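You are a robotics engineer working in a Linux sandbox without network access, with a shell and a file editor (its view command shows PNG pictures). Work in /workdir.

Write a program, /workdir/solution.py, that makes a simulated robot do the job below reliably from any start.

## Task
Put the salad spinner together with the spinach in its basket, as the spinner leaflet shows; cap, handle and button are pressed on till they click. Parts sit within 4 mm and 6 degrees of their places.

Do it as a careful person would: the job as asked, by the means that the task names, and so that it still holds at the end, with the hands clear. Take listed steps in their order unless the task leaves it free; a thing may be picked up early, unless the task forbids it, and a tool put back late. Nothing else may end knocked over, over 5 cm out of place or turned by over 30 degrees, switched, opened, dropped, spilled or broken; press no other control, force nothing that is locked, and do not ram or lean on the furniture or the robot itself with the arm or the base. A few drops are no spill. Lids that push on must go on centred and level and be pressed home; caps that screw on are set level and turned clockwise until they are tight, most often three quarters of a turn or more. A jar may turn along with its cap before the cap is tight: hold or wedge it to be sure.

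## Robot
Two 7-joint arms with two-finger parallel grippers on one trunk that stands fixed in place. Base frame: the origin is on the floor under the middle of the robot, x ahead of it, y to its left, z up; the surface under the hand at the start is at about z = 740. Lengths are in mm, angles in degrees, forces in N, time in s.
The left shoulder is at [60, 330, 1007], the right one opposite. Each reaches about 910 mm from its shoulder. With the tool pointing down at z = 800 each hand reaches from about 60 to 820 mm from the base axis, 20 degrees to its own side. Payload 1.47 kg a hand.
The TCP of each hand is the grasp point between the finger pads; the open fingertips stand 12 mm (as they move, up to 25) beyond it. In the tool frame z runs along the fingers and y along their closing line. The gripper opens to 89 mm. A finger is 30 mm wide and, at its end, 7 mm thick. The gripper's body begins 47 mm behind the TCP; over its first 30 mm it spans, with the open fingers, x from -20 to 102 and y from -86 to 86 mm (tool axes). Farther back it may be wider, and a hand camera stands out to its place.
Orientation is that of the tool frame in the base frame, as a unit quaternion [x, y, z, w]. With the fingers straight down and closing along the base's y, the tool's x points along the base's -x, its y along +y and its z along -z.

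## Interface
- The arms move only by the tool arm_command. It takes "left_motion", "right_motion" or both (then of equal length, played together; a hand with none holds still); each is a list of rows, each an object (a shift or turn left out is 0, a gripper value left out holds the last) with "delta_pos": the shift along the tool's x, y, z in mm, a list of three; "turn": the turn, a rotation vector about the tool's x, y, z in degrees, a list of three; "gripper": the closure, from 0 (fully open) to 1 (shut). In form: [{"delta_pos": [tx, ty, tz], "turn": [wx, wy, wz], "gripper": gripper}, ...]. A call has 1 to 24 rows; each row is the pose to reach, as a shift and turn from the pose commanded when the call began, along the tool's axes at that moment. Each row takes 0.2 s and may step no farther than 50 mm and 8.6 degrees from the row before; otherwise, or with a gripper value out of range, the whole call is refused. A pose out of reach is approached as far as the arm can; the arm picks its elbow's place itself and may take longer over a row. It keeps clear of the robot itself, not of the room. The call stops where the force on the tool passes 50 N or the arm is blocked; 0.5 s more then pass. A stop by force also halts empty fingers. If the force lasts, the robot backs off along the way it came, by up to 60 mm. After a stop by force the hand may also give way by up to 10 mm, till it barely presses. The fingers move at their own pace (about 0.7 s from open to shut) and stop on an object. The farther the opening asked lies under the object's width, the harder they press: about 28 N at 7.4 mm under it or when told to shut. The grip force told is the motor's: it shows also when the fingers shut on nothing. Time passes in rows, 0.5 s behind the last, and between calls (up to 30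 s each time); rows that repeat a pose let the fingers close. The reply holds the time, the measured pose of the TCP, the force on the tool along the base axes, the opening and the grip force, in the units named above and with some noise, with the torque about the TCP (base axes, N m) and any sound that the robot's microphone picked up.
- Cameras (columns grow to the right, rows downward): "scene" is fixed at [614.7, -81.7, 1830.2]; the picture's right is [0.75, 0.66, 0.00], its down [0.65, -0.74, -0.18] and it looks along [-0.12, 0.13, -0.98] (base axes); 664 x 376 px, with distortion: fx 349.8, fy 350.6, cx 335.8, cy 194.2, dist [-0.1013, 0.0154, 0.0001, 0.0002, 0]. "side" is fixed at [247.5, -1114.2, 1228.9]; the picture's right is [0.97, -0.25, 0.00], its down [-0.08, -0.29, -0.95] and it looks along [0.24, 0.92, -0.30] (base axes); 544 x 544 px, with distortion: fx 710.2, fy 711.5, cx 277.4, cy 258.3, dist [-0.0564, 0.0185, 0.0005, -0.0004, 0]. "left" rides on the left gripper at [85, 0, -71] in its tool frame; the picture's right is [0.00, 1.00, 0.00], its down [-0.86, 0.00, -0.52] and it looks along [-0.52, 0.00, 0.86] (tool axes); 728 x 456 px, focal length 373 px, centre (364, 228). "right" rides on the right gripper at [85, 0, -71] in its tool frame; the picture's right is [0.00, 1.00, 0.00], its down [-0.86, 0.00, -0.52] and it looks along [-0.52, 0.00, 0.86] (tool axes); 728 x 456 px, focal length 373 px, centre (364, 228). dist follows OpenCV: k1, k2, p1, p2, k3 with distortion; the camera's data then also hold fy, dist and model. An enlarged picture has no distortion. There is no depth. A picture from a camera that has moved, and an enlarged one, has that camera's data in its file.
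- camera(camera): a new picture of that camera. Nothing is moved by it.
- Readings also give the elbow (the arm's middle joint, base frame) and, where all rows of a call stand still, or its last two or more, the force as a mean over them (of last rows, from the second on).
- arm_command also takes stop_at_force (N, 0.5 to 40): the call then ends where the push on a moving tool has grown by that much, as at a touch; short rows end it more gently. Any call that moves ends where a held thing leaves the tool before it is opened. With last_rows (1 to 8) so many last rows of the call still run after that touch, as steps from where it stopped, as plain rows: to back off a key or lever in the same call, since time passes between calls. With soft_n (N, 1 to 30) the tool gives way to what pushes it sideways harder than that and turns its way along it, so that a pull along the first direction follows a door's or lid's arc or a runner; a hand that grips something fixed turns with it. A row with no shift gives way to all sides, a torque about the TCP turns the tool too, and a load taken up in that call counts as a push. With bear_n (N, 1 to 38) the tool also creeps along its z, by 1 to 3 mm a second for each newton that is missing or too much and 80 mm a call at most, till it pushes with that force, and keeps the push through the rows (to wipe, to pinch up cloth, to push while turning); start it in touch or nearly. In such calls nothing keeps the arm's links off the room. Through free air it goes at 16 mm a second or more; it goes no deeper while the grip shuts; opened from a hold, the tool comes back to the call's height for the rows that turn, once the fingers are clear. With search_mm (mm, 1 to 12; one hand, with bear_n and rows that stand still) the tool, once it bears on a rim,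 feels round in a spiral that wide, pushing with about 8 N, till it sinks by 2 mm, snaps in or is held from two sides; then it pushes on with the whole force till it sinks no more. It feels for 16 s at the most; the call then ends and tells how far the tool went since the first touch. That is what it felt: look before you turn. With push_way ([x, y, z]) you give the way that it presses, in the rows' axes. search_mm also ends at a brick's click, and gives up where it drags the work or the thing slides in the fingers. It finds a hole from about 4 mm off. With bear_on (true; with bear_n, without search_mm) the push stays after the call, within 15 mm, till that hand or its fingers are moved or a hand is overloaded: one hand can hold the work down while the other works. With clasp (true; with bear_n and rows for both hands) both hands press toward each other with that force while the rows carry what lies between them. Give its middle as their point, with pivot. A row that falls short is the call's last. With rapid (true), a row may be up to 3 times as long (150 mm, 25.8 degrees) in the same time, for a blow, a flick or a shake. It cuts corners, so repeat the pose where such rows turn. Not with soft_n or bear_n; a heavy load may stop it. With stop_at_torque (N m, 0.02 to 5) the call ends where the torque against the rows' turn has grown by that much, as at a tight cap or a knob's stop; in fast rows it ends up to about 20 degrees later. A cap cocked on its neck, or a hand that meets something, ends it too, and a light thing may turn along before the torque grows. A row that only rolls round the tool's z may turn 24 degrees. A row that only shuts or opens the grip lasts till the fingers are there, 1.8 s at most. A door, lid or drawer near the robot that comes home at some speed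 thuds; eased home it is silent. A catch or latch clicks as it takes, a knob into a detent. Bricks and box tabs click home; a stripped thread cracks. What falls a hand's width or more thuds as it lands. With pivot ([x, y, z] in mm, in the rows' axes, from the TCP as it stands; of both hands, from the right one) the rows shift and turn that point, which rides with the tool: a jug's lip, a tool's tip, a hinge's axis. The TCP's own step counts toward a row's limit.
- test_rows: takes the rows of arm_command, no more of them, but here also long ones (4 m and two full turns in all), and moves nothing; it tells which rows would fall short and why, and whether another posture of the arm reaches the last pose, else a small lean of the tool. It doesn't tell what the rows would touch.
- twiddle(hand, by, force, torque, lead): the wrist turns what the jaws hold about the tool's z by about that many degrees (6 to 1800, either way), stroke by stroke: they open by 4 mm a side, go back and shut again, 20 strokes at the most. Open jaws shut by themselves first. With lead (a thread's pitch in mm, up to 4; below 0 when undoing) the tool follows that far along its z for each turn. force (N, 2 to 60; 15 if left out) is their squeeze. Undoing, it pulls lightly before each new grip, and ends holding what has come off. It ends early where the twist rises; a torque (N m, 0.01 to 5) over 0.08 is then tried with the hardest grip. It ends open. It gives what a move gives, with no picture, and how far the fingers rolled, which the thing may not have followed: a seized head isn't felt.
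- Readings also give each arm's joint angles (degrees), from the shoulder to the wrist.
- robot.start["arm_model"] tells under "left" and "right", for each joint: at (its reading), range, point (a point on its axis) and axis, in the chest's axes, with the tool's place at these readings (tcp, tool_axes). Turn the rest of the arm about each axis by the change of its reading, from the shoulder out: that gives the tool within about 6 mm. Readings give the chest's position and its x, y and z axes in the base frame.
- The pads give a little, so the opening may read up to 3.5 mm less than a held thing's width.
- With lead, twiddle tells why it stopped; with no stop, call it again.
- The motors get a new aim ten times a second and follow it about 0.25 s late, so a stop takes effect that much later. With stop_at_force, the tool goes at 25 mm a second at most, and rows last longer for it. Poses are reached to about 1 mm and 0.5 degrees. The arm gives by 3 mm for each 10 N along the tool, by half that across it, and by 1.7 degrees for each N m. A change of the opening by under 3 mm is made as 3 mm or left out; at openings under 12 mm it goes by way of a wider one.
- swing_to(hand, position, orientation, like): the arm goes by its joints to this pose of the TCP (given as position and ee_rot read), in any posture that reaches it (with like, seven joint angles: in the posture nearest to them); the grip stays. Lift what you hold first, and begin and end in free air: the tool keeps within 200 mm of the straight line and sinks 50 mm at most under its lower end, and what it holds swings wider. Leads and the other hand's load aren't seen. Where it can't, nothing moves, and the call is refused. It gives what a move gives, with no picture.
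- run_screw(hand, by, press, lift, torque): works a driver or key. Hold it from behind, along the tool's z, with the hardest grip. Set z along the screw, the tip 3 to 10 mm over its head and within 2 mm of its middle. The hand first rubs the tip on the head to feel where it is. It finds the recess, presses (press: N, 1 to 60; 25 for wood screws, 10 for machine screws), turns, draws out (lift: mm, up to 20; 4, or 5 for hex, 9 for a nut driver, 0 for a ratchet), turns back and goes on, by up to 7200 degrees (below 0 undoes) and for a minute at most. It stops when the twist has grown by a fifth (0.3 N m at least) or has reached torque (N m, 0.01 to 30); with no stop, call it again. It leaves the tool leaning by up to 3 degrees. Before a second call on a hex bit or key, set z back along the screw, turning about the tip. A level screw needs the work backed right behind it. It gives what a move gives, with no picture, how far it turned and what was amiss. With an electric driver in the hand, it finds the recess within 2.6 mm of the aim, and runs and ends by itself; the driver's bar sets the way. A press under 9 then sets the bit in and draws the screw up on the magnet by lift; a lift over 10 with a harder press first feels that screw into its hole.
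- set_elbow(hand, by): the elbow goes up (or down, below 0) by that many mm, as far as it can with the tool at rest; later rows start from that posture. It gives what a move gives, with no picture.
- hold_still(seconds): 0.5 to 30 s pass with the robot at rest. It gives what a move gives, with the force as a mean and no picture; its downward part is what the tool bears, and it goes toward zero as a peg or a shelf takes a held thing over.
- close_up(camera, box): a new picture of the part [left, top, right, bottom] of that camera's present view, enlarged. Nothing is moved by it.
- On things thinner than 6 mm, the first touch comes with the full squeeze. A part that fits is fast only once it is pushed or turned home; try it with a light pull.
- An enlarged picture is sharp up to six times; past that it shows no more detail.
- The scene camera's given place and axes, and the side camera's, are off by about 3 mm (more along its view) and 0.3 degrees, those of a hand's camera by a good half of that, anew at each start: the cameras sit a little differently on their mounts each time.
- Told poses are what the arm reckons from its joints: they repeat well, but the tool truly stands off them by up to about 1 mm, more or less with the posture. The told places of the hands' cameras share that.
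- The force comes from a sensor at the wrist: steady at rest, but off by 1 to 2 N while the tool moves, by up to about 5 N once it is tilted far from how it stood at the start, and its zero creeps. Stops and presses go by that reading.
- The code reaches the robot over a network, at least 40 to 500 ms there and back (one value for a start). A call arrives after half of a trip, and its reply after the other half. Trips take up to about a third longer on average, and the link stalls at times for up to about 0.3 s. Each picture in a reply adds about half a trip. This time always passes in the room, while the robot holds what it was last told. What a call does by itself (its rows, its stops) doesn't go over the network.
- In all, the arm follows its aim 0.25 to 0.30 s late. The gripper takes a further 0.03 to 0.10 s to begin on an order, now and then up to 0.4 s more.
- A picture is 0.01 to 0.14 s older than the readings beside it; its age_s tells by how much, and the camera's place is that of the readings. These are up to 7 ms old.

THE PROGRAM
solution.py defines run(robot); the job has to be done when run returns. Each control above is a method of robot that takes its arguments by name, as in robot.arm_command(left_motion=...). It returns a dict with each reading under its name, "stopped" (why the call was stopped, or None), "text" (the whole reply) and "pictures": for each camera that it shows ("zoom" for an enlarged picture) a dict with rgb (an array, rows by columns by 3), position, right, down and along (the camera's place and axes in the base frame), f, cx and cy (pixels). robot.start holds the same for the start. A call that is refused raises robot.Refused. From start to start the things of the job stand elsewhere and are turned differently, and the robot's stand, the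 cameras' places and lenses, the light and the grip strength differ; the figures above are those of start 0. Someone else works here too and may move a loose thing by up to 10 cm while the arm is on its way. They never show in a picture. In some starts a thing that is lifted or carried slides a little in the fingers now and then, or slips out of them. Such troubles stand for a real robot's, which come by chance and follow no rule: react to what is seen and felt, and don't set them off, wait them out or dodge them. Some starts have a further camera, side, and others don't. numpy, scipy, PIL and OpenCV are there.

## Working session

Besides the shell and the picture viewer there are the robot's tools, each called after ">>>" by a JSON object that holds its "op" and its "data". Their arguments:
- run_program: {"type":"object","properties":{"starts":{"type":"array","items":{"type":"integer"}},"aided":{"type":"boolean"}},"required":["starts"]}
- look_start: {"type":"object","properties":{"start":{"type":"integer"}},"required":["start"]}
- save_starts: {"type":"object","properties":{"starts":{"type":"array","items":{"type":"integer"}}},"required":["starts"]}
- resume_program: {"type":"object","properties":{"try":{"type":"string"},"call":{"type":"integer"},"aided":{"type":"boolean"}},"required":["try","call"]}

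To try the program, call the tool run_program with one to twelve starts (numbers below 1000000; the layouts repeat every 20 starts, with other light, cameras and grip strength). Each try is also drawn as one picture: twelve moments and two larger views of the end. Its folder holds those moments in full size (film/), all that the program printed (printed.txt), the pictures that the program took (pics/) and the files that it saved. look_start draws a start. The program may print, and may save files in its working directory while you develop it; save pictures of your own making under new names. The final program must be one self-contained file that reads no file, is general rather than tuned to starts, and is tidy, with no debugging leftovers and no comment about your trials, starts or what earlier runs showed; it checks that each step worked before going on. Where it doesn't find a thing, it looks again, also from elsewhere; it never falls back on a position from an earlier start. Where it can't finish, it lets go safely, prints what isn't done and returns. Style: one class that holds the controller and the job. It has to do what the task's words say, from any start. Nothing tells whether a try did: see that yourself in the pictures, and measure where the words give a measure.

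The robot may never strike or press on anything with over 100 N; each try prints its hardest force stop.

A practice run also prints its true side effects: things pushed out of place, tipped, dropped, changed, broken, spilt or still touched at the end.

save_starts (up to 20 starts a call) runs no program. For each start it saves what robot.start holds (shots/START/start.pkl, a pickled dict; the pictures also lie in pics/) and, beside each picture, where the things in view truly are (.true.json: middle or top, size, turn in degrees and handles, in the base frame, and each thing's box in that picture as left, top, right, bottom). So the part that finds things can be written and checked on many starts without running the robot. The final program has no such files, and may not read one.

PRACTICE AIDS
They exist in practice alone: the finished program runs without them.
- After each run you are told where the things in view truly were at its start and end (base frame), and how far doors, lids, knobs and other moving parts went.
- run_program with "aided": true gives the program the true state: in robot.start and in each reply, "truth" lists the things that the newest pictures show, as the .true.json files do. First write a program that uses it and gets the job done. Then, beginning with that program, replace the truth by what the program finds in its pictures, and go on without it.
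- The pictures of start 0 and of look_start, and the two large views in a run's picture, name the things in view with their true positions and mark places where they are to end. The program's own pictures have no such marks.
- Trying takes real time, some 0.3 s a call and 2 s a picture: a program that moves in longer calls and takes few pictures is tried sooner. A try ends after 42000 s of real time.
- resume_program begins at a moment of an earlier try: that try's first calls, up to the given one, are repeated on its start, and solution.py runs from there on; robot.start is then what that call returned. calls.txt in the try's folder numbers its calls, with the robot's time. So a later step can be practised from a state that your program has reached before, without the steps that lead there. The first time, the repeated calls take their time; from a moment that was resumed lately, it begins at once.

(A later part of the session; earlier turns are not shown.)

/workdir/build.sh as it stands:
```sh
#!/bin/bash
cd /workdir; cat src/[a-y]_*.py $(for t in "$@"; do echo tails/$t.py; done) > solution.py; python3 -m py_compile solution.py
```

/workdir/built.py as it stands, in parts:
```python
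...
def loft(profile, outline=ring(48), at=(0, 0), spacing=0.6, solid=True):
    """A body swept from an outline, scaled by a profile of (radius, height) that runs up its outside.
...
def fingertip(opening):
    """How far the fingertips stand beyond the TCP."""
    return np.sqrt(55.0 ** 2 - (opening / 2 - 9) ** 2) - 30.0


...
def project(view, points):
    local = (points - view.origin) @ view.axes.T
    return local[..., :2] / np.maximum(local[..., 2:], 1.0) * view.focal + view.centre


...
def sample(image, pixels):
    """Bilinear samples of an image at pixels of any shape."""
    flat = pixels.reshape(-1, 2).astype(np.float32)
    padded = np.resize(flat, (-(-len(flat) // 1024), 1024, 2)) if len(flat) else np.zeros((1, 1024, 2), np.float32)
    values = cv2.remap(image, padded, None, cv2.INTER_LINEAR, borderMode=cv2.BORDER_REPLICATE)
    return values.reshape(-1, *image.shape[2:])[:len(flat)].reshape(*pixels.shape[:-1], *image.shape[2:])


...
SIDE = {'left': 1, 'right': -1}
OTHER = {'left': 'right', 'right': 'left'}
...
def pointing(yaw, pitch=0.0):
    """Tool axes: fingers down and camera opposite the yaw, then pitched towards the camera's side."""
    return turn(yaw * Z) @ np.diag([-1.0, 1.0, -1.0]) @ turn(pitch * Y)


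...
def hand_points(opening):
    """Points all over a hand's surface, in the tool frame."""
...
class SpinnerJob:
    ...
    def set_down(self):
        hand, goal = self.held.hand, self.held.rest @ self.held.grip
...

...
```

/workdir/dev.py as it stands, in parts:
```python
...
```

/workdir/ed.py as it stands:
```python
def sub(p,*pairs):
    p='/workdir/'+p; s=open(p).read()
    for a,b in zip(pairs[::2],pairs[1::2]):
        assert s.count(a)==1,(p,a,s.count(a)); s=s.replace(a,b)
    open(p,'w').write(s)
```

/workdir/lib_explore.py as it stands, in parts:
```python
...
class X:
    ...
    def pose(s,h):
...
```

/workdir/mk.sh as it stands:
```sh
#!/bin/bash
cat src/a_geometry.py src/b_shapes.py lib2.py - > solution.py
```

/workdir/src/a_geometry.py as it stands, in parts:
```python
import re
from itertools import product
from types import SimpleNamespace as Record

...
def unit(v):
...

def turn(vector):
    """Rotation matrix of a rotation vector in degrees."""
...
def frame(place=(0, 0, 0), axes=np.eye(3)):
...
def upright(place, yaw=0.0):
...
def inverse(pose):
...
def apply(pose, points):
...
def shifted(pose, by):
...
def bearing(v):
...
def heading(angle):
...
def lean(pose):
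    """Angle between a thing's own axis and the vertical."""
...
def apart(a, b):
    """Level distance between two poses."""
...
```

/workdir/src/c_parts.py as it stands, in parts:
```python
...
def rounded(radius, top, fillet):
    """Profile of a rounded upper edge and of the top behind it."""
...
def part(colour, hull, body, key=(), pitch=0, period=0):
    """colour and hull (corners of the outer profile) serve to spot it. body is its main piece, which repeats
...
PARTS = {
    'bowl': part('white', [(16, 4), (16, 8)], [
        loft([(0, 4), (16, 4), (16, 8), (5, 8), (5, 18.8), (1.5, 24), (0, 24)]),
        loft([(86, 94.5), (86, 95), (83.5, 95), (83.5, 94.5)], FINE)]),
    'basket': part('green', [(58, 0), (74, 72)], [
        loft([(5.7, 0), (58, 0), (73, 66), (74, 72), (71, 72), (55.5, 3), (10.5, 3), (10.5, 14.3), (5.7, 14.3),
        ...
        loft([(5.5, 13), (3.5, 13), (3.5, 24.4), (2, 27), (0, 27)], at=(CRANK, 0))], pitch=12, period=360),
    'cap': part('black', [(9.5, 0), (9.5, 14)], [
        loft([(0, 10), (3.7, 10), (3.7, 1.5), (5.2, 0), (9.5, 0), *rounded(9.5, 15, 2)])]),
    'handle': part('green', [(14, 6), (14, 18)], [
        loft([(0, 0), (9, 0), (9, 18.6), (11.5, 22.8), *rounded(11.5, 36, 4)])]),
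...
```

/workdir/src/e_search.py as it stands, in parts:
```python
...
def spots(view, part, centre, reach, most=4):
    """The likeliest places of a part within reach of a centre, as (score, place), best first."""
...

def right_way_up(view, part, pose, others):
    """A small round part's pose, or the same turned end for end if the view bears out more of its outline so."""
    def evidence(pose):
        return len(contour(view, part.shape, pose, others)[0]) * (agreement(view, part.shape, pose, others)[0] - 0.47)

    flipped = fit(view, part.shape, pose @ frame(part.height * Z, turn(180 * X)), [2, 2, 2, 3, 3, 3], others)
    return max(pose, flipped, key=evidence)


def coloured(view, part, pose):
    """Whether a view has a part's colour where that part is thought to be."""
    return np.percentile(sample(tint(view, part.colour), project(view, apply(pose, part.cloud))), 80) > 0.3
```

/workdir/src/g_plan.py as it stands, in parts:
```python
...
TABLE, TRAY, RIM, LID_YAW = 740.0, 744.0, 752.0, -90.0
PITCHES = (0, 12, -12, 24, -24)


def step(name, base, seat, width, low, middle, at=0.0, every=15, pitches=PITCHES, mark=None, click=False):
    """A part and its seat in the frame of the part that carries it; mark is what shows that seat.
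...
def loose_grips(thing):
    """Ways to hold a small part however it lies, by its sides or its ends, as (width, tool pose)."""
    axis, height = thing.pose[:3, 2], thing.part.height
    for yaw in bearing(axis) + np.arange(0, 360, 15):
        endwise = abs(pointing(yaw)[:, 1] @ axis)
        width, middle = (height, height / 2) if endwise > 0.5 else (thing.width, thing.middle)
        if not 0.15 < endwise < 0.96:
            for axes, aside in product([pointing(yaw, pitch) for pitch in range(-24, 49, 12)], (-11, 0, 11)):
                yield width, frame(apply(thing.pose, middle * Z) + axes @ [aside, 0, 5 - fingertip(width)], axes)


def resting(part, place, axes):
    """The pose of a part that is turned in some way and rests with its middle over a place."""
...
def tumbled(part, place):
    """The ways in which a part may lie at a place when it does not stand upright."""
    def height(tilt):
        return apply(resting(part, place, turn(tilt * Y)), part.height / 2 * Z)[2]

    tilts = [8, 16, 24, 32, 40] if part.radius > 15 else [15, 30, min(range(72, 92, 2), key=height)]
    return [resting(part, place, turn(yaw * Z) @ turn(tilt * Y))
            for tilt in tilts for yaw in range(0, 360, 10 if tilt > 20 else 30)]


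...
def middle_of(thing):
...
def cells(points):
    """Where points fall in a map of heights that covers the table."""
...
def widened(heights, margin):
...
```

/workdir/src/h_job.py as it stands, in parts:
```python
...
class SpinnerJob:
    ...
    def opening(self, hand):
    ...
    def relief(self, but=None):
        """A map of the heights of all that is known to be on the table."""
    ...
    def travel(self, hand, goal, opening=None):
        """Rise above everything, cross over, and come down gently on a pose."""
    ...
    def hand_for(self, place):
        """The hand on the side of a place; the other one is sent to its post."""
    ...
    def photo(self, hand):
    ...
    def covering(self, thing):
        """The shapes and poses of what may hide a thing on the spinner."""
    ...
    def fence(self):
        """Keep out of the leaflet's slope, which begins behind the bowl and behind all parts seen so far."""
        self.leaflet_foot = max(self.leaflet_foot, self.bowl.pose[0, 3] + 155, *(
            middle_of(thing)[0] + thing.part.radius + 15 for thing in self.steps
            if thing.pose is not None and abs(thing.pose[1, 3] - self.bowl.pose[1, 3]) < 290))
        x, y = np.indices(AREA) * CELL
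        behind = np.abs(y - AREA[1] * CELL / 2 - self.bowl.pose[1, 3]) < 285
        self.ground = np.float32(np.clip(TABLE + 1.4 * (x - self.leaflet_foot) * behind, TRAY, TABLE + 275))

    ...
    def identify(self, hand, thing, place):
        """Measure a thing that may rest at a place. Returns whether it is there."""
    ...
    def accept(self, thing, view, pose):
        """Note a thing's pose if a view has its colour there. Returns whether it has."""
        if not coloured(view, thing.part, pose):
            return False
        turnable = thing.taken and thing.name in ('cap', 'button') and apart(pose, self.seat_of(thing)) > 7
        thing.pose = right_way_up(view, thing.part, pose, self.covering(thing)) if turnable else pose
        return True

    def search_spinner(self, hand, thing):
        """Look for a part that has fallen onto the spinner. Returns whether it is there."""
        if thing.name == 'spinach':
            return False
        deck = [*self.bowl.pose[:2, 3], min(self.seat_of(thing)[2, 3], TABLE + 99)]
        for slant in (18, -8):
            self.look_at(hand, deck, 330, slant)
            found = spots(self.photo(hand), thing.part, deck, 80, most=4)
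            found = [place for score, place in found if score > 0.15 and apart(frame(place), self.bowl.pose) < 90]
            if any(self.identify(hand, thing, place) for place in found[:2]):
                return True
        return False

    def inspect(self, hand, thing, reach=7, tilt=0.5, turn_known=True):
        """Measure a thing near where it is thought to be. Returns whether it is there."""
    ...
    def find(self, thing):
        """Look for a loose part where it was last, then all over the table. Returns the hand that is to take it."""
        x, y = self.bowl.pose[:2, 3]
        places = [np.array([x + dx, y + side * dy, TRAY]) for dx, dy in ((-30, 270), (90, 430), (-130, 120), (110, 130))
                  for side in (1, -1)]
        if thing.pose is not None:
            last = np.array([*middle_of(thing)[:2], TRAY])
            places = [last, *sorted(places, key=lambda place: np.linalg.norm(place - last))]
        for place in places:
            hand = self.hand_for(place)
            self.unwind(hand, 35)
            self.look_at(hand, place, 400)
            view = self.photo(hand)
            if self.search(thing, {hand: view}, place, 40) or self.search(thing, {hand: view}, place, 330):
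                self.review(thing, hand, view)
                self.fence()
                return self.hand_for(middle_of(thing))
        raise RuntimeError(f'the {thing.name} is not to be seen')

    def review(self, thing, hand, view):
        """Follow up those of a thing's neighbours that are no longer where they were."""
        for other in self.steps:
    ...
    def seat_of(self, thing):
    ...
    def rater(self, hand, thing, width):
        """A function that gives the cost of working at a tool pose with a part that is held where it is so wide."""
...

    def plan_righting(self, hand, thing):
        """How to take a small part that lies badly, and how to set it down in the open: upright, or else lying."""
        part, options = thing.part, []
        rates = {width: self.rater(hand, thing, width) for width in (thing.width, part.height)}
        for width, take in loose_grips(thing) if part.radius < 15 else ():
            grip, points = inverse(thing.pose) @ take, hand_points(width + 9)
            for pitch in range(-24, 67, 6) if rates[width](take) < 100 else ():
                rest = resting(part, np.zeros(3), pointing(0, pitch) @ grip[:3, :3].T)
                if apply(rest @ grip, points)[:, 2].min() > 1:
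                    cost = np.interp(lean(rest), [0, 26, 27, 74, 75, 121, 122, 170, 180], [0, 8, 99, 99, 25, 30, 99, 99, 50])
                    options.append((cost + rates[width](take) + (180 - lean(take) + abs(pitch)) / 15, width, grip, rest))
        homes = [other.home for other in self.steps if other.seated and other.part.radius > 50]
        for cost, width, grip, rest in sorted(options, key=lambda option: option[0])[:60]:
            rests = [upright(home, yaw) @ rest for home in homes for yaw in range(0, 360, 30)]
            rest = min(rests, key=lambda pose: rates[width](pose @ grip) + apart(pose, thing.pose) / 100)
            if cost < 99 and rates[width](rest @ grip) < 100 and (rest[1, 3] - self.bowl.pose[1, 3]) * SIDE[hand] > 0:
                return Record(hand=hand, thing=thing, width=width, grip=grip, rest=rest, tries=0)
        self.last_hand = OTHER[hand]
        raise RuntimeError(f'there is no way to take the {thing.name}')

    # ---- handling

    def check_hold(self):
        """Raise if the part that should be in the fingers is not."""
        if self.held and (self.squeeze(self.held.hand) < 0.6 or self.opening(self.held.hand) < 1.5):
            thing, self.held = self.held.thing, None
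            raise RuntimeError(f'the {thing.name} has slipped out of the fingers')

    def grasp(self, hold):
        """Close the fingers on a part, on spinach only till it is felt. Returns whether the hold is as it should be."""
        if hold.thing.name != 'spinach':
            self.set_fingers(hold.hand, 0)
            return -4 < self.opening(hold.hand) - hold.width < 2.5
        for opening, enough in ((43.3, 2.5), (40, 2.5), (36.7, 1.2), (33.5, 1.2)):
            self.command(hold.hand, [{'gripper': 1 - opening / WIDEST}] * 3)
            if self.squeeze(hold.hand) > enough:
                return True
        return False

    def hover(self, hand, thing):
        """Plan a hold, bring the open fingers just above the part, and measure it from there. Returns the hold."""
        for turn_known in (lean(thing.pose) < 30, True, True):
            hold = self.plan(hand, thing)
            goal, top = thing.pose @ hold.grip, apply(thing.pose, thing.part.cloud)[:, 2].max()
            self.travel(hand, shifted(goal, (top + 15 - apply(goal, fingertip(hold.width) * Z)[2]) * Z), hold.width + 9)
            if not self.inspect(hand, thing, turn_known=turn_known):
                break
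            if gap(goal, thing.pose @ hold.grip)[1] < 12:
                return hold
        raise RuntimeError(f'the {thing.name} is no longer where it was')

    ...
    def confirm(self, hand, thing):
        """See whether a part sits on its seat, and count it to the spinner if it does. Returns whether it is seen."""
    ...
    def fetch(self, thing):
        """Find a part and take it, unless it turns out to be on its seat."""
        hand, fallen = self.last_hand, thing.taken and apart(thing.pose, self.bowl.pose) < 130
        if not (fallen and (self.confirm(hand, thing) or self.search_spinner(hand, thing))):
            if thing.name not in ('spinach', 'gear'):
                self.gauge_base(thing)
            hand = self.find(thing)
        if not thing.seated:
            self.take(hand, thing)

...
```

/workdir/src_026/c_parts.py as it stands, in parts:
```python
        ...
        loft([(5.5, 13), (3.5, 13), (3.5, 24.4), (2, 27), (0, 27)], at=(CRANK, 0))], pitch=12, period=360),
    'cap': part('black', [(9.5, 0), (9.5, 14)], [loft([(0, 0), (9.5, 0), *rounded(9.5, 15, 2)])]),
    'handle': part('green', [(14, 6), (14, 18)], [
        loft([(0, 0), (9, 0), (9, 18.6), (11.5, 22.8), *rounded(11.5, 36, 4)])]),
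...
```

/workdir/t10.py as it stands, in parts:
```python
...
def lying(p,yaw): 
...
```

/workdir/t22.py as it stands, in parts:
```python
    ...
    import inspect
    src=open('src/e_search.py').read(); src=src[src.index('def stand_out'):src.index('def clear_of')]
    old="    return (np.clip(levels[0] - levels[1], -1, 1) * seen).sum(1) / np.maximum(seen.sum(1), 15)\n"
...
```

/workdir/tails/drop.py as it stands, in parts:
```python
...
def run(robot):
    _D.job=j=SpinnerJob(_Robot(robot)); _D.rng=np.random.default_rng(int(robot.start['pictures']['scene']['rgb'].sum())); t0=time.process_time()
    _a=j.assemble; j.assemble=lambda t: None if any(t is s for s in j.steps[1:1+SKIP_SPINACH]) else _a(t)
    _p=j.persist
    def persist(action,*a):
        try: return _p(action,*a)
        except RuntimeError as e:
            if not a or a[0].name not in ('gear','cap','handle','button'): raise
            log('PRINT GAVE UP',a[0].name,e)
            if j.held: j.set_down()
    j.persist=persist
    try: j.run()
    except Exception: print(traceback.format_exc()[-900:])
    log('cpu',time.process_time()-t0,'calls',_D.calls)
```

```bash
cd /workdir && sed -n 955,1062p runs/028_start6/log.txt | grep -v -E "SPOTS|set_fingers|gauge_base|look_at" | sed -E 's/ F \[[^]]*\]//; s/ J( -?[0-9]+){7}//; s/  +/ /g' | cut -c1-150; sed -n 715,760p runs/028_start6/log.txt | grep -v -E "SPOTS|set_fingers|gauge_base|look_at" | sed -E 's/ J( -?[0-9]+){7}//; s/  +/ /g' | cut -c1-150
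```

```text
 MEASURE pose_near identify button #219 score 0.51 z 744.2 err [0. 6.4 0.2] yaw 0.0 lean 0.0/180 true [516.0, -194.0, 759.0]
 MEASURE pose_near identify button #219 score 0.54 z 747.3 err [-0.5 2.6 1.3] yaw 0.0 lean 29.9/180 true [516.0, -194.0, 759.0]
 MEASURE pose_near identify button #220 score 0.12 z 744.0 err [257.6 129.3 0. ] yaw 0.0 lean 0.0/180 true [516.0, -194.0, 759.0]
 MEASURE pose_near identify button #220 score 0.22 z 746.9 err [254.3 136.2 1.3] yaw 0.0 lean 26.7/180 true [516.0, -194.0, 759.0]
 MEASURE pose_near identify button #222 score 0.70 z 744.1 err [3.9 1.5 0.1] yaw 0.0 lean 0.0/180 true [516.0, -194.0, 759.0]
 MEASURE pose_near identify button #222 score 0.73 z 746.6 err [2.2 0.7 2.2] yaw 0.0 lean 14.7/180 true [516.0, -194.0, 759.0]
726 1593s r hover/travel 6 [ 520.5 -193.3 918.3] yaw -120 lean 0 o 88.8 0.1 
728 1600s r hover/travel/feel 21 [ 519.8 -192. 814.2] yaw -120 lean 0 o 35.3 0.0 
 MEASURE inspect hover button #223 score 0.27 z 744.0 err [ 2.4 4.6 -0. ] yaw 0.0 lean 0.1/180 true [516.0, -194.0, 759.0]
PRINT Trying again: the button is no longer where it was.
 MEASURE pose_near identify button #226 score 0.77 z 744.5 err [-0.1 0.4 0.5] yaw 0.0 lean 0.0/180 true [516.0, -194.0, 759.0]
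 MEASURE pose_near identify button #226 score 0.76 z 743.7 err [ 0.8 2.3 -0.8] yaw 0.0 lean 15.0/180 true [516.0, -194.0, 759.0]
737 1618s r hover/travel 12 [ 518.2 -199.9 926.6] yaw -68 lean 48 o 88.4 0.0 
739 1626s r hover/travel/feel 24 [ 518.8 -199.9 811.1] yaw -68 lean 48 o 35.7 0.0 
740 1627s r hover/travel/feel 1 [ 519.4 -199.7 806.7] yaw -68 lean 48 o 35.7 0.1 
 MEASURE inspect hover button #227 score 0.63 z 774.3 err [-0.3 -0.1 0.3] yaw 0.0 lean 179.7/180 true [516.0, -194.0, 759.0]
742 1629s r fetch/take 2 [ 518.2 -200.8 802.9] yaw -68 lean 48 o 35.7 0.1 
743 1633s r fetch/take/feel 13 [ 518. -201.4 771.8] yaw -68 lean 48 o 35.7 0.1 ['TOUCH']
744 1634s r take/rise 1 [ 518.1 -201.3 772.8] yaw -68 lean 48 o 35.7 0.0 
746 1637s r take/rise 3 [ 518.1 -201.1 793. ] yaw -68 lean 48 o 25.6 27.9 
PRINT Trying again: the button must first be set down in a better pose.
747 1641s r set_down/travel 17 [ 610.2 -246.9 812. ] yaw -180 lean 12 o 25.6 27.8 
748 1643s r set_down/travel/feel 4 [ 608.1 -247.1 794.1] yaw 180 lean 12 o 25.6 27.6 
749 1645s r set_down/feel 12 [ 608.7 -247.3 790.7] yaw 180 lean 12 o 25.6 27.9 ['TOUCH']
751 1648s r let_go/rise 4 [ 608.7 -246.6 820.9] yaw 180 lean 12 o 35.3 0.0 
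756 1658s r find/unwind 8 [ 400.7 -260.2 1060.5] yaw -168 lean 0 o 88.8 0.0 
757 SWING right [10.7, -25.8, 0.8, 126.4, 0.3, 79.3, -0.5] None
 MEASURE pose_near identify button #230 score 0.67 z 744.1 err [2.6 1.1 0.1] yaw 0.0 lean 0.0/180 true [548.0, -244.0, 759.0]
 MEASURE pose_near identify button #230 score 0.74 z 745.6 err [ 0.9 -1.8 1. ] yaw 0.0 lean 16.5/180 true [548.0, -244.0, 759.0]
761 1670s r hover/travel 6 [ 551.4 -243.4 918.6] yaw -165 lean 1 o 88.8 0.1 
763 1676s r hover/travel/feel 21 [ 550.2 -243.6 813.8] yaw -165 lean 0 o 34.4 0.0 
 MEASURE inspect hover button #231 score 0.25 z 743.7 err [ 1.1 5.2 -0.3] yaw 0.0 lean 0.2/180 true [548.0, -244.0, 759.0]
PRINT Trying again: the button is no longer where it was.
 MEASURE pose_near identify button #234 score 0.75 z 744.1 err [0.6 0.4 0.1] yaw 0.0 lean 0.0/180 true [548.0, -244.0, 759.0]
 MEASURE pose_near identify button #234 score 0.71 z 745.6 err [1. 2.3 1.1] yaw 0.0 lean 15.0/180 true [548.0, -244.0, 759.0]
772 1696s r hover/travel 15 [ 545.8 -231.9 919.3] yaw -73 lean 0 o 88.8 0.0 
774 1703s r hover/travel/feel 21 [ 545.7 -231.5 814.7] yaw -73 lean 0 o 34.9 0.1 
 MEASURE inspect hover button #235 score 0.63 z 773.6 err [ 0.3 0.4 -0.4] yaw 0.0 lean 179.0/180 true [548.0, -244.0, 759.0]
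776 1706s r fetch/take 2 [ 545.1 -232.8 810. ] yaw -74 lean 1 o 34.9 0.0 
777 1710s r fetch/take/feel 17 [ 545.9 -233.1 770.2] yaw -74 lean 1 o 34.9 0.2 
779 1713s r take/rise 3 [ 545.3 -233.2 789.6] yaw -74 lean 1 o 25.6 27.8 
PRINT Trying again: the button must first be set down in a better pose.
780 1714s r set_down/travel 1 [ 545.3 -233.4 793.8] yaw -74 lean 1 o 25.6 27.9 
781 1717s r set_down/travel 10 [ 604. -251.2 814.4] yaw -60 lean 60 o 25.6 28.1 
782 1719s r set_down/travel/feel 4 [ 604.2 -250.8 797.2] yaw -60 lean 60 o 25.6 27.6 
783 1721s r set_down/feel 13 [ 603.6 -250.6 787.9] yaw -60 lean 60 o 25.6 27.8 ['TOUCH']
785 1724s r let_go/rise 4 [ 603.3 -251. 817.5] yaw -60 lean 60 o 35.3 0.0 
 MEASURE pose_near identify button #238 score 0.24 z 743.9 err [-4.5 6.6 2.9] yaw 0.0 lean 0.0/77 true [613.0, -258.0, 756.0]
 MEASURE pose_near identify button #238 score 0.88 z 752.2 err [ 0.3 0.7 -0.4] yaw 0.0 lean 76.9/77 true [613.0, -258.0, 756.0]
793 1743s r hover/travel 8 [ 606.4 -241.7 932.4] yaw -51 lean 15 o 88.8 0.1 
795 1750s r hover/travel/feel 24 [ 605.6 -240.3 815.8] yaw -51 lean 15 o 34.9 0.1 
796 1752s r hover/travel/feel 2 [ 606.2 -239.5 809.7] yaw -51 lean 15 o 34.9 0.1 
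 MEASURE inspect hover button #239 score 0.80 z 751.4 err [ 0.3 -0.4 -1.1] yaw 0.0 lean 76.4/77 true [613.0, -258.0, 756.0]
798 1754s r fetch/take 2 [ 606.1 -241.4 805.6] yaw -51 lean 15 o 34.9 0.1 
799 1757s r fetch/take/feel 13 [ 606.5 -241.5 781.4] yaw -51 lean 15 o 34.9 0.3 ['TOUCH']
PRINT Trying again: the fingers cannot get down to the button.
 MEASURE pose_near identify handle #167 score 0.12 z 848.0 err [-176.4 -57.3 98.8] yaw 0.0 lean 84.2/83 true [709.0, -21.0, 751.0]
 MEASURE pose_near identify handle #170 score 0.02 z 744.2 err [ 31.4 -57.7 11.2] yaw 0.0 lean 0.0/83 true [709.0, -21.0, 751.0]
 MEASURE pose_near identify handle #170 score 0.22 z 748.6 err [ 24.3 -53.1 13.5] yaw 0.0 lean 28.3/83 true [709.0, -21.0, 751.0]
 MEASURE pose_near identify handle #171 score 0.06 z 743.9 err [ 7.3 -3.2 10.9] yaw 0.0 lean 0.0/83 true [709.0, -21.0, 751.0]
 MEASURE pose_near identify handle #171 score 0.77 z 751.3 err [-1.1 -0.6 2.6] yaw 0.0 lean 82.8/83 true [709.0, -21.0, 751.0]
532 1199s r hover/travel 21 [708.7 -9.5 898.8] yaw -93 lean 12 F [-0.6 -0.4 0.1] o 88.8 0.0 
534 1206s r hover/travel/feel 19 [708.1 -10.3 807.2] yaw -93 lean 12 F [-0.4 0. -0.2] o 31.5 0.1 
 MEASURE inspect hover handle #172 score 0.76 z 748.2 err [ 0.1 -0. -0.5] yaw 0.0 lean 82.4/83 true [709.0, -21.0, 751.0]
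536 1208s r fetch/take 2 [709.2 -8.6 802.9] yaw -93 lean 13 F [-0.7 -0.2 0.1] o 31.5 0.2 
537 1209s r fetch/take/feel 14 [709.4 -8.9 800.6] yaw -93 lean 13 F [-0.6 0. -0.1] o 31.5 0.1 ['TOUCH']
PRINT Trying again: the fingers cannot get down to the handle.
542 1222s r find/unwind 11 [ 399.1 -260.3 1059.5] yaw -168 lean 0 F [-0.6 -0.1 -0.3] o 88.4 0.1 
543 SWING right [12.9, -25.7, -1.0, 126.4, -0.3, 79.3, 0.4] None
 MEASURE pose_near identify handle #175 score 0.29 z 743.9 err [-0.2 9.5 10.9] yaw 0.0 lean 0.0/83 true [709.0, -21.0, 751.0]
 MEASURE pose_near identify handle #175 score 0.72 z 751.4 err [-0.5 -0.4 1.9] yaw 0.0 lean 85.3/83 true [709.0, -21.0, 751.0]
547 1234s r hover/travel 8 [710. -11.5 902.4] yaw -92 lean 24 F [-1.1 -0.2 0.2] o 88.4 0.0 
549 1240s r hover/travel/feel 20 [708.9 -11.7 802.7] yaw -92 lean 24 F [-0.5 0.4 -0.5] o 31.9 0.0 
 MEASURE inspect hover handle #176 score 0.76 z 747.8 err [-0.2 -0. -1. ] yaw 0.0 lean 83.1/83 true [709.0, -21.0, 751.0]
551 1242s r fetch/take 2 [708.4 -11.6 799.9] yaw -92 lean 25 F [-1.2 0.5 0.7] o 31.9 0.0 
552 1244s r fetch/take/feel 13 [708.9 -11.8 799.4] yaw -93 lean 26 F [-0.5 0.4 -0.2] o 31.9 0.1 ['TOUCH']
PRINT Trying again: the fingers cannot get down to the handle.
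 MEASURE pose_near identify handle #179 score 0.30 z 744.0 err [ 1.1 9.3 11. ] yaw 0.0 lean 0.0/83 true [709.0, -21.0, 751.0]
 MEASURE pose_near identify handle #179 score 0.72 z 752.4 err [0.2 0.2 3. ] yaw 0.0 lean 84.8/83 true [709.0, -21.0, 751.0]
```

```bash
cd /workdir && python3 rv.py 3 0.6 028_start6:169 171 172 176 238 239
```

```text
(no output)
```

View /workdir/v.png

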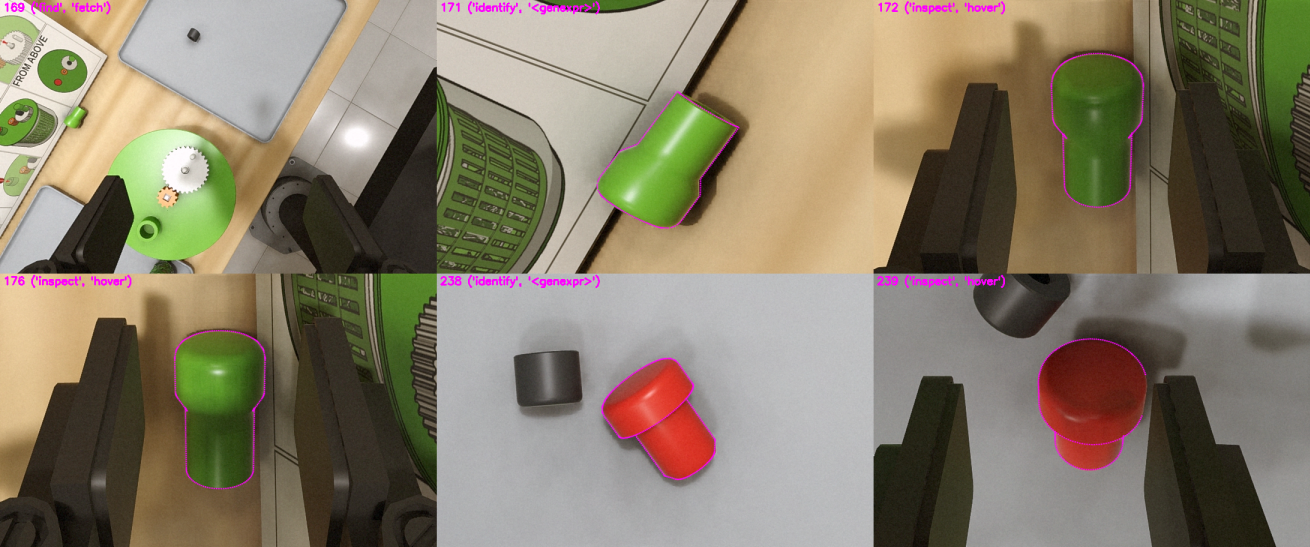

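```bash
cd /workdir && python3 - <<'EOF'
from ed import sub
s=open('src/e_search.py').read()
a=s.index('def right_way_up'); b=s.index('def coloured')
s=s[:a]+'''def right_way_up(view, cap):
    """The cap's pose, turned end for end if the end that a view shows says so: the open one has a dark middle."""
    flipped = cap @ frame(PARTS['cap'].height * Z, turn(180 * X))
    facing = unit(view.origin - cap[:3, 3]) @ cap[:3, 2]
    open_end, shut_end = (flipped, cap) if facing > 0 else (cap, flipped)
    circles = np.multiply.outer([2.4, 6.5], [heading(angle) for angle in range(0, 360, 15)])
    middle, rim = np.median(sample(view.rgb, project(view, apply(open_end, circles))).mean(2), 1) + 3
    return cap if abs(facing) < 0.35 else open_end if middle < 0.6 * rim else shut_end


'''+s[b:]
open('src/e_search.py','w').write(s)
sub('src/c_parts.py',"""    'cap': part('black', [(9.5, 0), (9.5, 14)], [
        loft([(0, 10), (3.7, 10), (3.7, 1.5), (5.2, 0), (9.5, 0), *rounded(9.5, 15, 2)])]),
""","""    'cap': part('black', [(9.5, 0), (9.5, 14)], [loft([(0, 0), (9.5, 0), *rounded(9.5, 15, 2)])]),
""")
sub('src/g_plan.py',"""    axis, height = thing.pose[:3, 2], thing.part.height
    for yaw in bearing(axis) + np.arange(0, 360, 15):
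        endwise = abs(pointing(yaw)[:, 1] @ axis)
        width, middle = (height, height / 2) if endwise > 0.5 else (thing.width, thing.middle)
        if not 0.15 < endwise < 0.96:
            for axes, aside in product([pointing(yaw, pitch) for pitch in range(-24, 49, 12)], (-11, 0, 11)):
                yield width, frame(apply(thing.pose, middle * Z) + axes @ [aside, 0, 5 - fingertip(width)], axes)
""","""    axis, height = thing.pose[:3, 2], thing.part.height
    for yaw in bearing(axis) + np.arange(0, 360, 15):
        endwise = abs(pointing(yaw)[:, 1] @ axis)
        askew, middle = 0.15 < endwise < 0.96, thing.middle if endwise < 0.15 else height / 2
        width = np.hypot(height, thing.width) if askew else height if endwise > 0.5 else thing.width
        for axes, aside in product([pointing(yaw, pitch) for pitch in range(-24, 49, 12)], (-11, 0, 11)):
            place = apply(thing.pose, middle * Z) + axes @ [aside, 0, 5 - fingertip(width)]
            yield 30 * askew + abs(aside) / 11, width, frame(place, axes)
""",
'''by its sides or its ends, as (width, tool pose)."""''','''by its sides, its ends or askew, as (cost, width, tool pose)."""''',
"""[15, 30, min(range(72, 92, 2), key=height)]""","""[15, 30, min(range(72, 92, 2), key=height), 180]""",
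"""range(0, 360, 10 if tilt > 20 else 30)]""","""range(0, 360, 10 if 20 < tilt < 180 else 30)]""")
s=open('src/h_job.py').read()
a=s.index('    def plan_righting'); b=s.index('    # ---- handling')
s=s[:a]+'''    def plan_righting(self, hand, thing):
        """How to take a small part that lies badly, and how to set it down in the open: upright, or else lying."""
        rate, options = cache(lambda width: self.rater(hand, thing, width)), []
        for cost, width, take in loose_grips(thing) if thing.part.radius < 15 else ():
            cost += rate(width)(take) + (180 - lean(take)) / 15
            grip, points = inverse(thing.pose) @ take, hand_points(width + 9)
            for pitch in range(-24, 67, 6) if cost < 100 else ():
                rest = resting(thing.part, np.zeros(3), pointing(0, pitch) @ grip[:3, :3].T)
                if apply(rest @ grip, points)[:, 2].min() > 1:
                    options.append((cost + abs(pitch) / 15 + np.interp(lean(rest), *RIGHTING), width, grip, rest))
        heights = widened(self.relief(but=thing), 24)
        homes = [other.home for other in self.steps if other.seated and other.part.radius > 25
                 and heights[cells(other.home)] < RIM and (other.home[1] - self.bowl.pose[1, 3]) * SIDE[hand] > 0]
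        for cost, width, grip, rest in sorted(options, key=lambda option: option[0])[:60] if homes else ():
            rest = min((upright(home, yaw) @ rest for home in homes for yaw in range(0, 360, 30)),
                       key=lambda pose: rate(width)(pose @ grip) + apart(pose, thing.pose) / 100)
            if max(cost, rate(width)(rest @ grip)) < 100:
                return Record(hand=hand, thing=thing, width=width, grip=grip, rest=rest, tries=0)
        self.last_hand = OTHER[hand]
        raise RuntimeError(f'there is no way to take the {thing.name}')

'''+s[b:]
open('src/h_job.py','w').write(s)
sub('src/a_geometry.py',"from itertools import product\n","from functools import cache\nfrom itertools import product\n")
sub('src/g_plan.py',"PITCHES = (0, 12, -12, 24, -24)\n","""PITCHES = (0, 12, -12, 24, -24)
# The cost of letting a small part go at a lean: it then stands, lies, stands on its head, or may do either.
RIGHTING = [0, 26, 27, 74, 75, 115, 116, 170, 180], [0, 8, 100, 100, 25, 30, 100, 100, 50]
""")
sub('src/h_job.py',"""        turnable = thing.taken and thing.name in ('cap', 'button') and apart(pose, self.seat_of(thing)) > 7
        thing.pose = right_way_up(view, thing.part, pose, self.covering(thing)) if turnable else pose
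""","""        thing.pose = right_way_up(view, pose) if thing.name == 'cap' and thing.taken else pose
""",
"""            middle_of(thing)[0] + thing.part.radius + 15 for thing in self.steps
""","""            middle_of(thing)[0] + thing.part.radius + 15 * (not thing.taken) for thing in self.steps
""",
"""            return -4 < self.opening(hold.hand) - hold.width < 2.5
""","""            return -4 < self.opening(hold.hand) - hold.width < 2.5 if hold.tries else self.opening(hold.hand) > 9
""",
"""            goal, top = thing.pose @ hold.grip, apply(thing.pose, thing.part.cloud)[:, 2].max()
            self.travel(hand, shifted(goal, (top + 15 - apply(goal, fingertip(hold.width) * Z)[2]) * Z), hold.width + 9)
            if not self.inspect(hand, thing, turn_known=turn_known):
                break
""","""            goal, heights = thing.pose @ hold.grip, apply(thing.pose, thing.part.cloud)[:, 2]
            tips, foot = apply(goal, fingertip(hold.width) * Z), np.array([*middle_of(thing)[:2], heights.min()])
            self.travel(hand, shifted(goal, (heights.max() + 15 - tips[2]) * Z), hold.width + 9)
            if not (self.inspect(hand, thing, turn_known=turn_known) or thing.taken and self.identify(hand, thing, foot)):
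                break
""",
"""        hand, fallen = self.last_hand, thing.taken and apart(thing.pose, self.bowl.pose) < 130
        if not (fallen and (self.confirm(hand, thing) or self.search_spinner(hand, thing))):
""","""        fallen = thing.taken and apart(thing.pose, self.bowl.pose) < 130
        hand = fallen and self.hand_for(self.bowl.pose[:3, 3])
        if not (fallen and (self.confirm(hand, thing) or self.search_spinner(hand, thing))):
""",
"""            found = spots(self.photo(hand), thing.part, deck, 80, most=4)
            found = [place for score, place in found if score > 0.15 and apart(frame(place), self.bowl.pose) < 90]
            if any(self.identify(hand, thing, place) for place in found[:2]):
                return True
""","""            view = self.photo(hand)
            found = [place for score, place in spots(view, thing.part, deck, 80, most=4)
                     if score > 0.15 and apart(frame(place), self.bowl.pose) < 90]
            for place in found[:2]:
                raised = place + (view.origin - place) * wheel.part.hull[0, 1] / (view.origin - place)[2]
                on_wheel = wheel.seated and apart(frame(raised), wheel.pose) < wheel.part.radius
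                if self.identify(hand, thing, raised if on_wheel else place):
                    return True
""",
"""        deck = [*self.bowl.pose[:2, 3], min(self.seat_of(thing)[2, 3], TABLE + 99)]
""","""        deck, wheel = [*self.bowl.pose[:2, 3], min(self.seat_of(thing)[2, 3], TABLE + 99)], self.named['wheel']
""")
EOF
./build.sh log drop; (python3 t29.py 1 2 > p1.txt 2>&1 & python3 t29.py 2 2 > p2.txt 2>&1; wait); cat p1.txt p2.txt | grep -E "near|down|Error|line"
```

```text
1 gear lie near r114 a95 l:w16 12>0 lean90 l:OK12 1s
1 gear up near r100 a-151 l:none r:none l:none r:none l:none 5s
1 cap lie near r103 a94 l:w24 12>6 lean95 l:w19 12>66 lean10 l:OK0 3s
1 cap down r152 a55 l:w19 0>66 lean114 l:w19 0>66 lean22 l:OK0 3s
1 cap down lid r61 a16 l:w19 0>66 lean114 l:w19 0>66 lean22 l:OK0 3s
1 cap up near r105 a116 l:w19 0>0 lean0 l:OK0 1s
1 handle lie near r104 a82 l:OK12 0s
1 handle down r131 a100 l:w23 0>66 lean114 l:OK0 1s
1 handle down lid r59 a192 l:w23 0>66 lean114 l:OK0 2s
1 handle up near r114 a61 l:OK12 0s
1 button lie near r105 a57 r:none l:w40 12>12 lean79 l:OK0 2s
1 button down r122 a110 l:w26 0>66 lean114 l:OK0 1s
1 button down lid r64 a5 l:w26 0>66 lean114 l:OK0 1s
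1 button up near r111 a102 l:w26 0>0 lean0 l:OK0 2s
18 gear lie near r101 a-128 l:w29 12>0 lean80 l:OK12 1s
18 gear up near r100 a-151 l:none r:none l:none r:none l:none 4s
18 cap lie near r97 a135 r:w24 12>0 lean80 r:OK0 1s
18 cap down r172 a-121 r:w19 0>66 lean114 r:OK0 2s
18 cap down lid r62 a203 r:w19 0>66 lean114 r:OK0 1s
18 cap up near r108 a121 l:w19 12>12 lean0 l:OK12 1s
18 handle lie near r108 a52 l:w43 12>12 lean84 l:OK0 1s
18 handle down r162 a146 l:w23 0>66 lean114 l:OK0 2s
18 handle down lid r58 a186 l:w23 0>66 lean114 l:OK0 2s
18 handle up near r113 a-167 l:OK12 0s
18 button lie near r114 a74 l:w40 0>0 lean79 l:OK0 1s
18 button down r185 a58 l:w26 0>66 lean114 l:OK0 1s
18 button down lid r58 a175 l:w26 0>66 lean114 l:OK0 2s
18 button up near r120 a171 l:OK0 0s
14 gear lie near r105 a-113 r:w16 12>0 lean87 r:OK12 1s
14 gear up near r108 a143 r:w24 0>0 lean0 r:OK0 1s
14 cap lie near r105 a96 l:w24 12>0 lean84 l:w19 0>66 lean22 l:OK0 3s
14 cap down r125 a-73 r:w19 0>66 lean114 r:OK0 1s
14 cap down lid r57 a170 r:w19 0>66 lean114 r:OK0 2s
14 cap up near r115 a-77 r:OK12 0s
14 handle lie near r100 a141 r:w43 12>12 lean84 r:OK0 1s
14 handle down r128 a77 l:w23 0>66 lean114 l:OK0 1s
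14 handle down lid r70 a187 l:w23 0>66 lean114 l:OK0 2s
14 handle up near r118 a71 l:OK0 0s
14 button lie near r101 a-87 r:OK12 0s
14 button down r142 a-175 r:w26 0>66 lean114 r:OK0 1s
14 button down lid r68 a173 r:w26 0>66 lean114 r:OK0 2s
14 button up near r107 a91 l:w26 12>12 lean0 l:OK0 1s
8 gear lie near r114 a135 l:w29 12>66 lean19 l:OK0 1s
8 gear up near r106 a-80 r:w24 0>0 lean0 r:OK0 1s
8 cap lie near r111 a-172 l:OK0 0s
8 cap down r145 a75 l:w19 0>66 lean114 l:OK0 1s
8 cap down lid r61 a185 l:w19 0>66 lean114 l:OK0 2s
8 cap up near r114 a151 l:w19 0>0 lean0 l:OK0 1s
8 handle lie near r100 a-56 l:w43 12>0 lean78 l:OK0 1s
8 handle down r124 a-141 l:w23 0>66 lean114 l:OK0 1s
8 handle down lid r57 a191 l:w23 0>66 lean114 l:OK0 2s
8 handle up near r116 a-78 r:OK0 0s
8 button lie near r111 a-107 r:w30 12>0 lean79 r:OK0 1s
8 button down r140 a-107 r:w26 0>66 lean114 r:OK0 1s
8 button down lid r65 a205 r:w26 0>66 lean114 r:OK0 1s
8 button up near r113 a-109 r:w26 12>12 lean0 r:OK12 1s
```

```bash
cd /workdir && python3 - <<'EOF'
from ed import sub
sub('src/g_plan.py',"""        for axes, aside in product([pointing(yaw, pitch) for pitch in range(-24, 49, 12)], (-11, 0, 11)):
            place = apply(thing.pose, middle * Z) + axes @ [aside, 0, 5 - fingertip(width)]
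            yield 30 * askew + abs(aside) / 11, width, frame(place, axes)
""","""        for pitch, (aside, deep) in product(range(-24, 49, 12), [(0, 5), *product((11, -11), (5, 2))]):
            axes = pointing(yaw, pitch)
            place = apply(thing.pose, middle * Z) + axes @ [aside, 0, deep - fingertip(width)]
            yield 30 * askew + abs(aside) / 11 + 5 * (5 - deep), width, frame(place, axes)
""")
sub('tails/drop.py',"""    _p=j.persist
""","""    _p=j.persist; _f=j.find; lost=[]
    def find(t):
        if lost.count(t.name)>1: raise RuntimeError('lost')
        try: return _f(t)
        except RuntimeError as e:
            if 'not to be seen' in str(e): lost.append(t.name)
            raise
    j.find=find
""","""            if j.held: j.set_down()
""","""            if j.held: j.set_down()
            if a[0].pose[2,3]>800 and not a[0].seated: a[0].pose=None
""")
EOF
./build.sh log drop; python3 t29.py 1 1 | grep -E "near|Error|line"
```

```text
1 gear lie near r114 a95 l:w16 12>0 lean90 l:OK12 2s
1 gear up near r100 a-151 l:w24 12>12 lean0 l:OK0 2s
1 cap lie near r103 a94 l:w19 12>12 lean90 l:w19 12>66 lean10 l:OK0 4s
1 cap up near r105 a116 l:w19 0>0 lean0 l:OK0 2s
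1 handle lie near r104 a82 l:OK12 0s
1 handle up near r114 a61 l:OK12 0s
1 button lie near r105 a57 r:none l:w40 12>12 lean79 l:OK0 3s
1 button up near r111 a102 l:w26 0>0 lean0 l:OK0 2s
```

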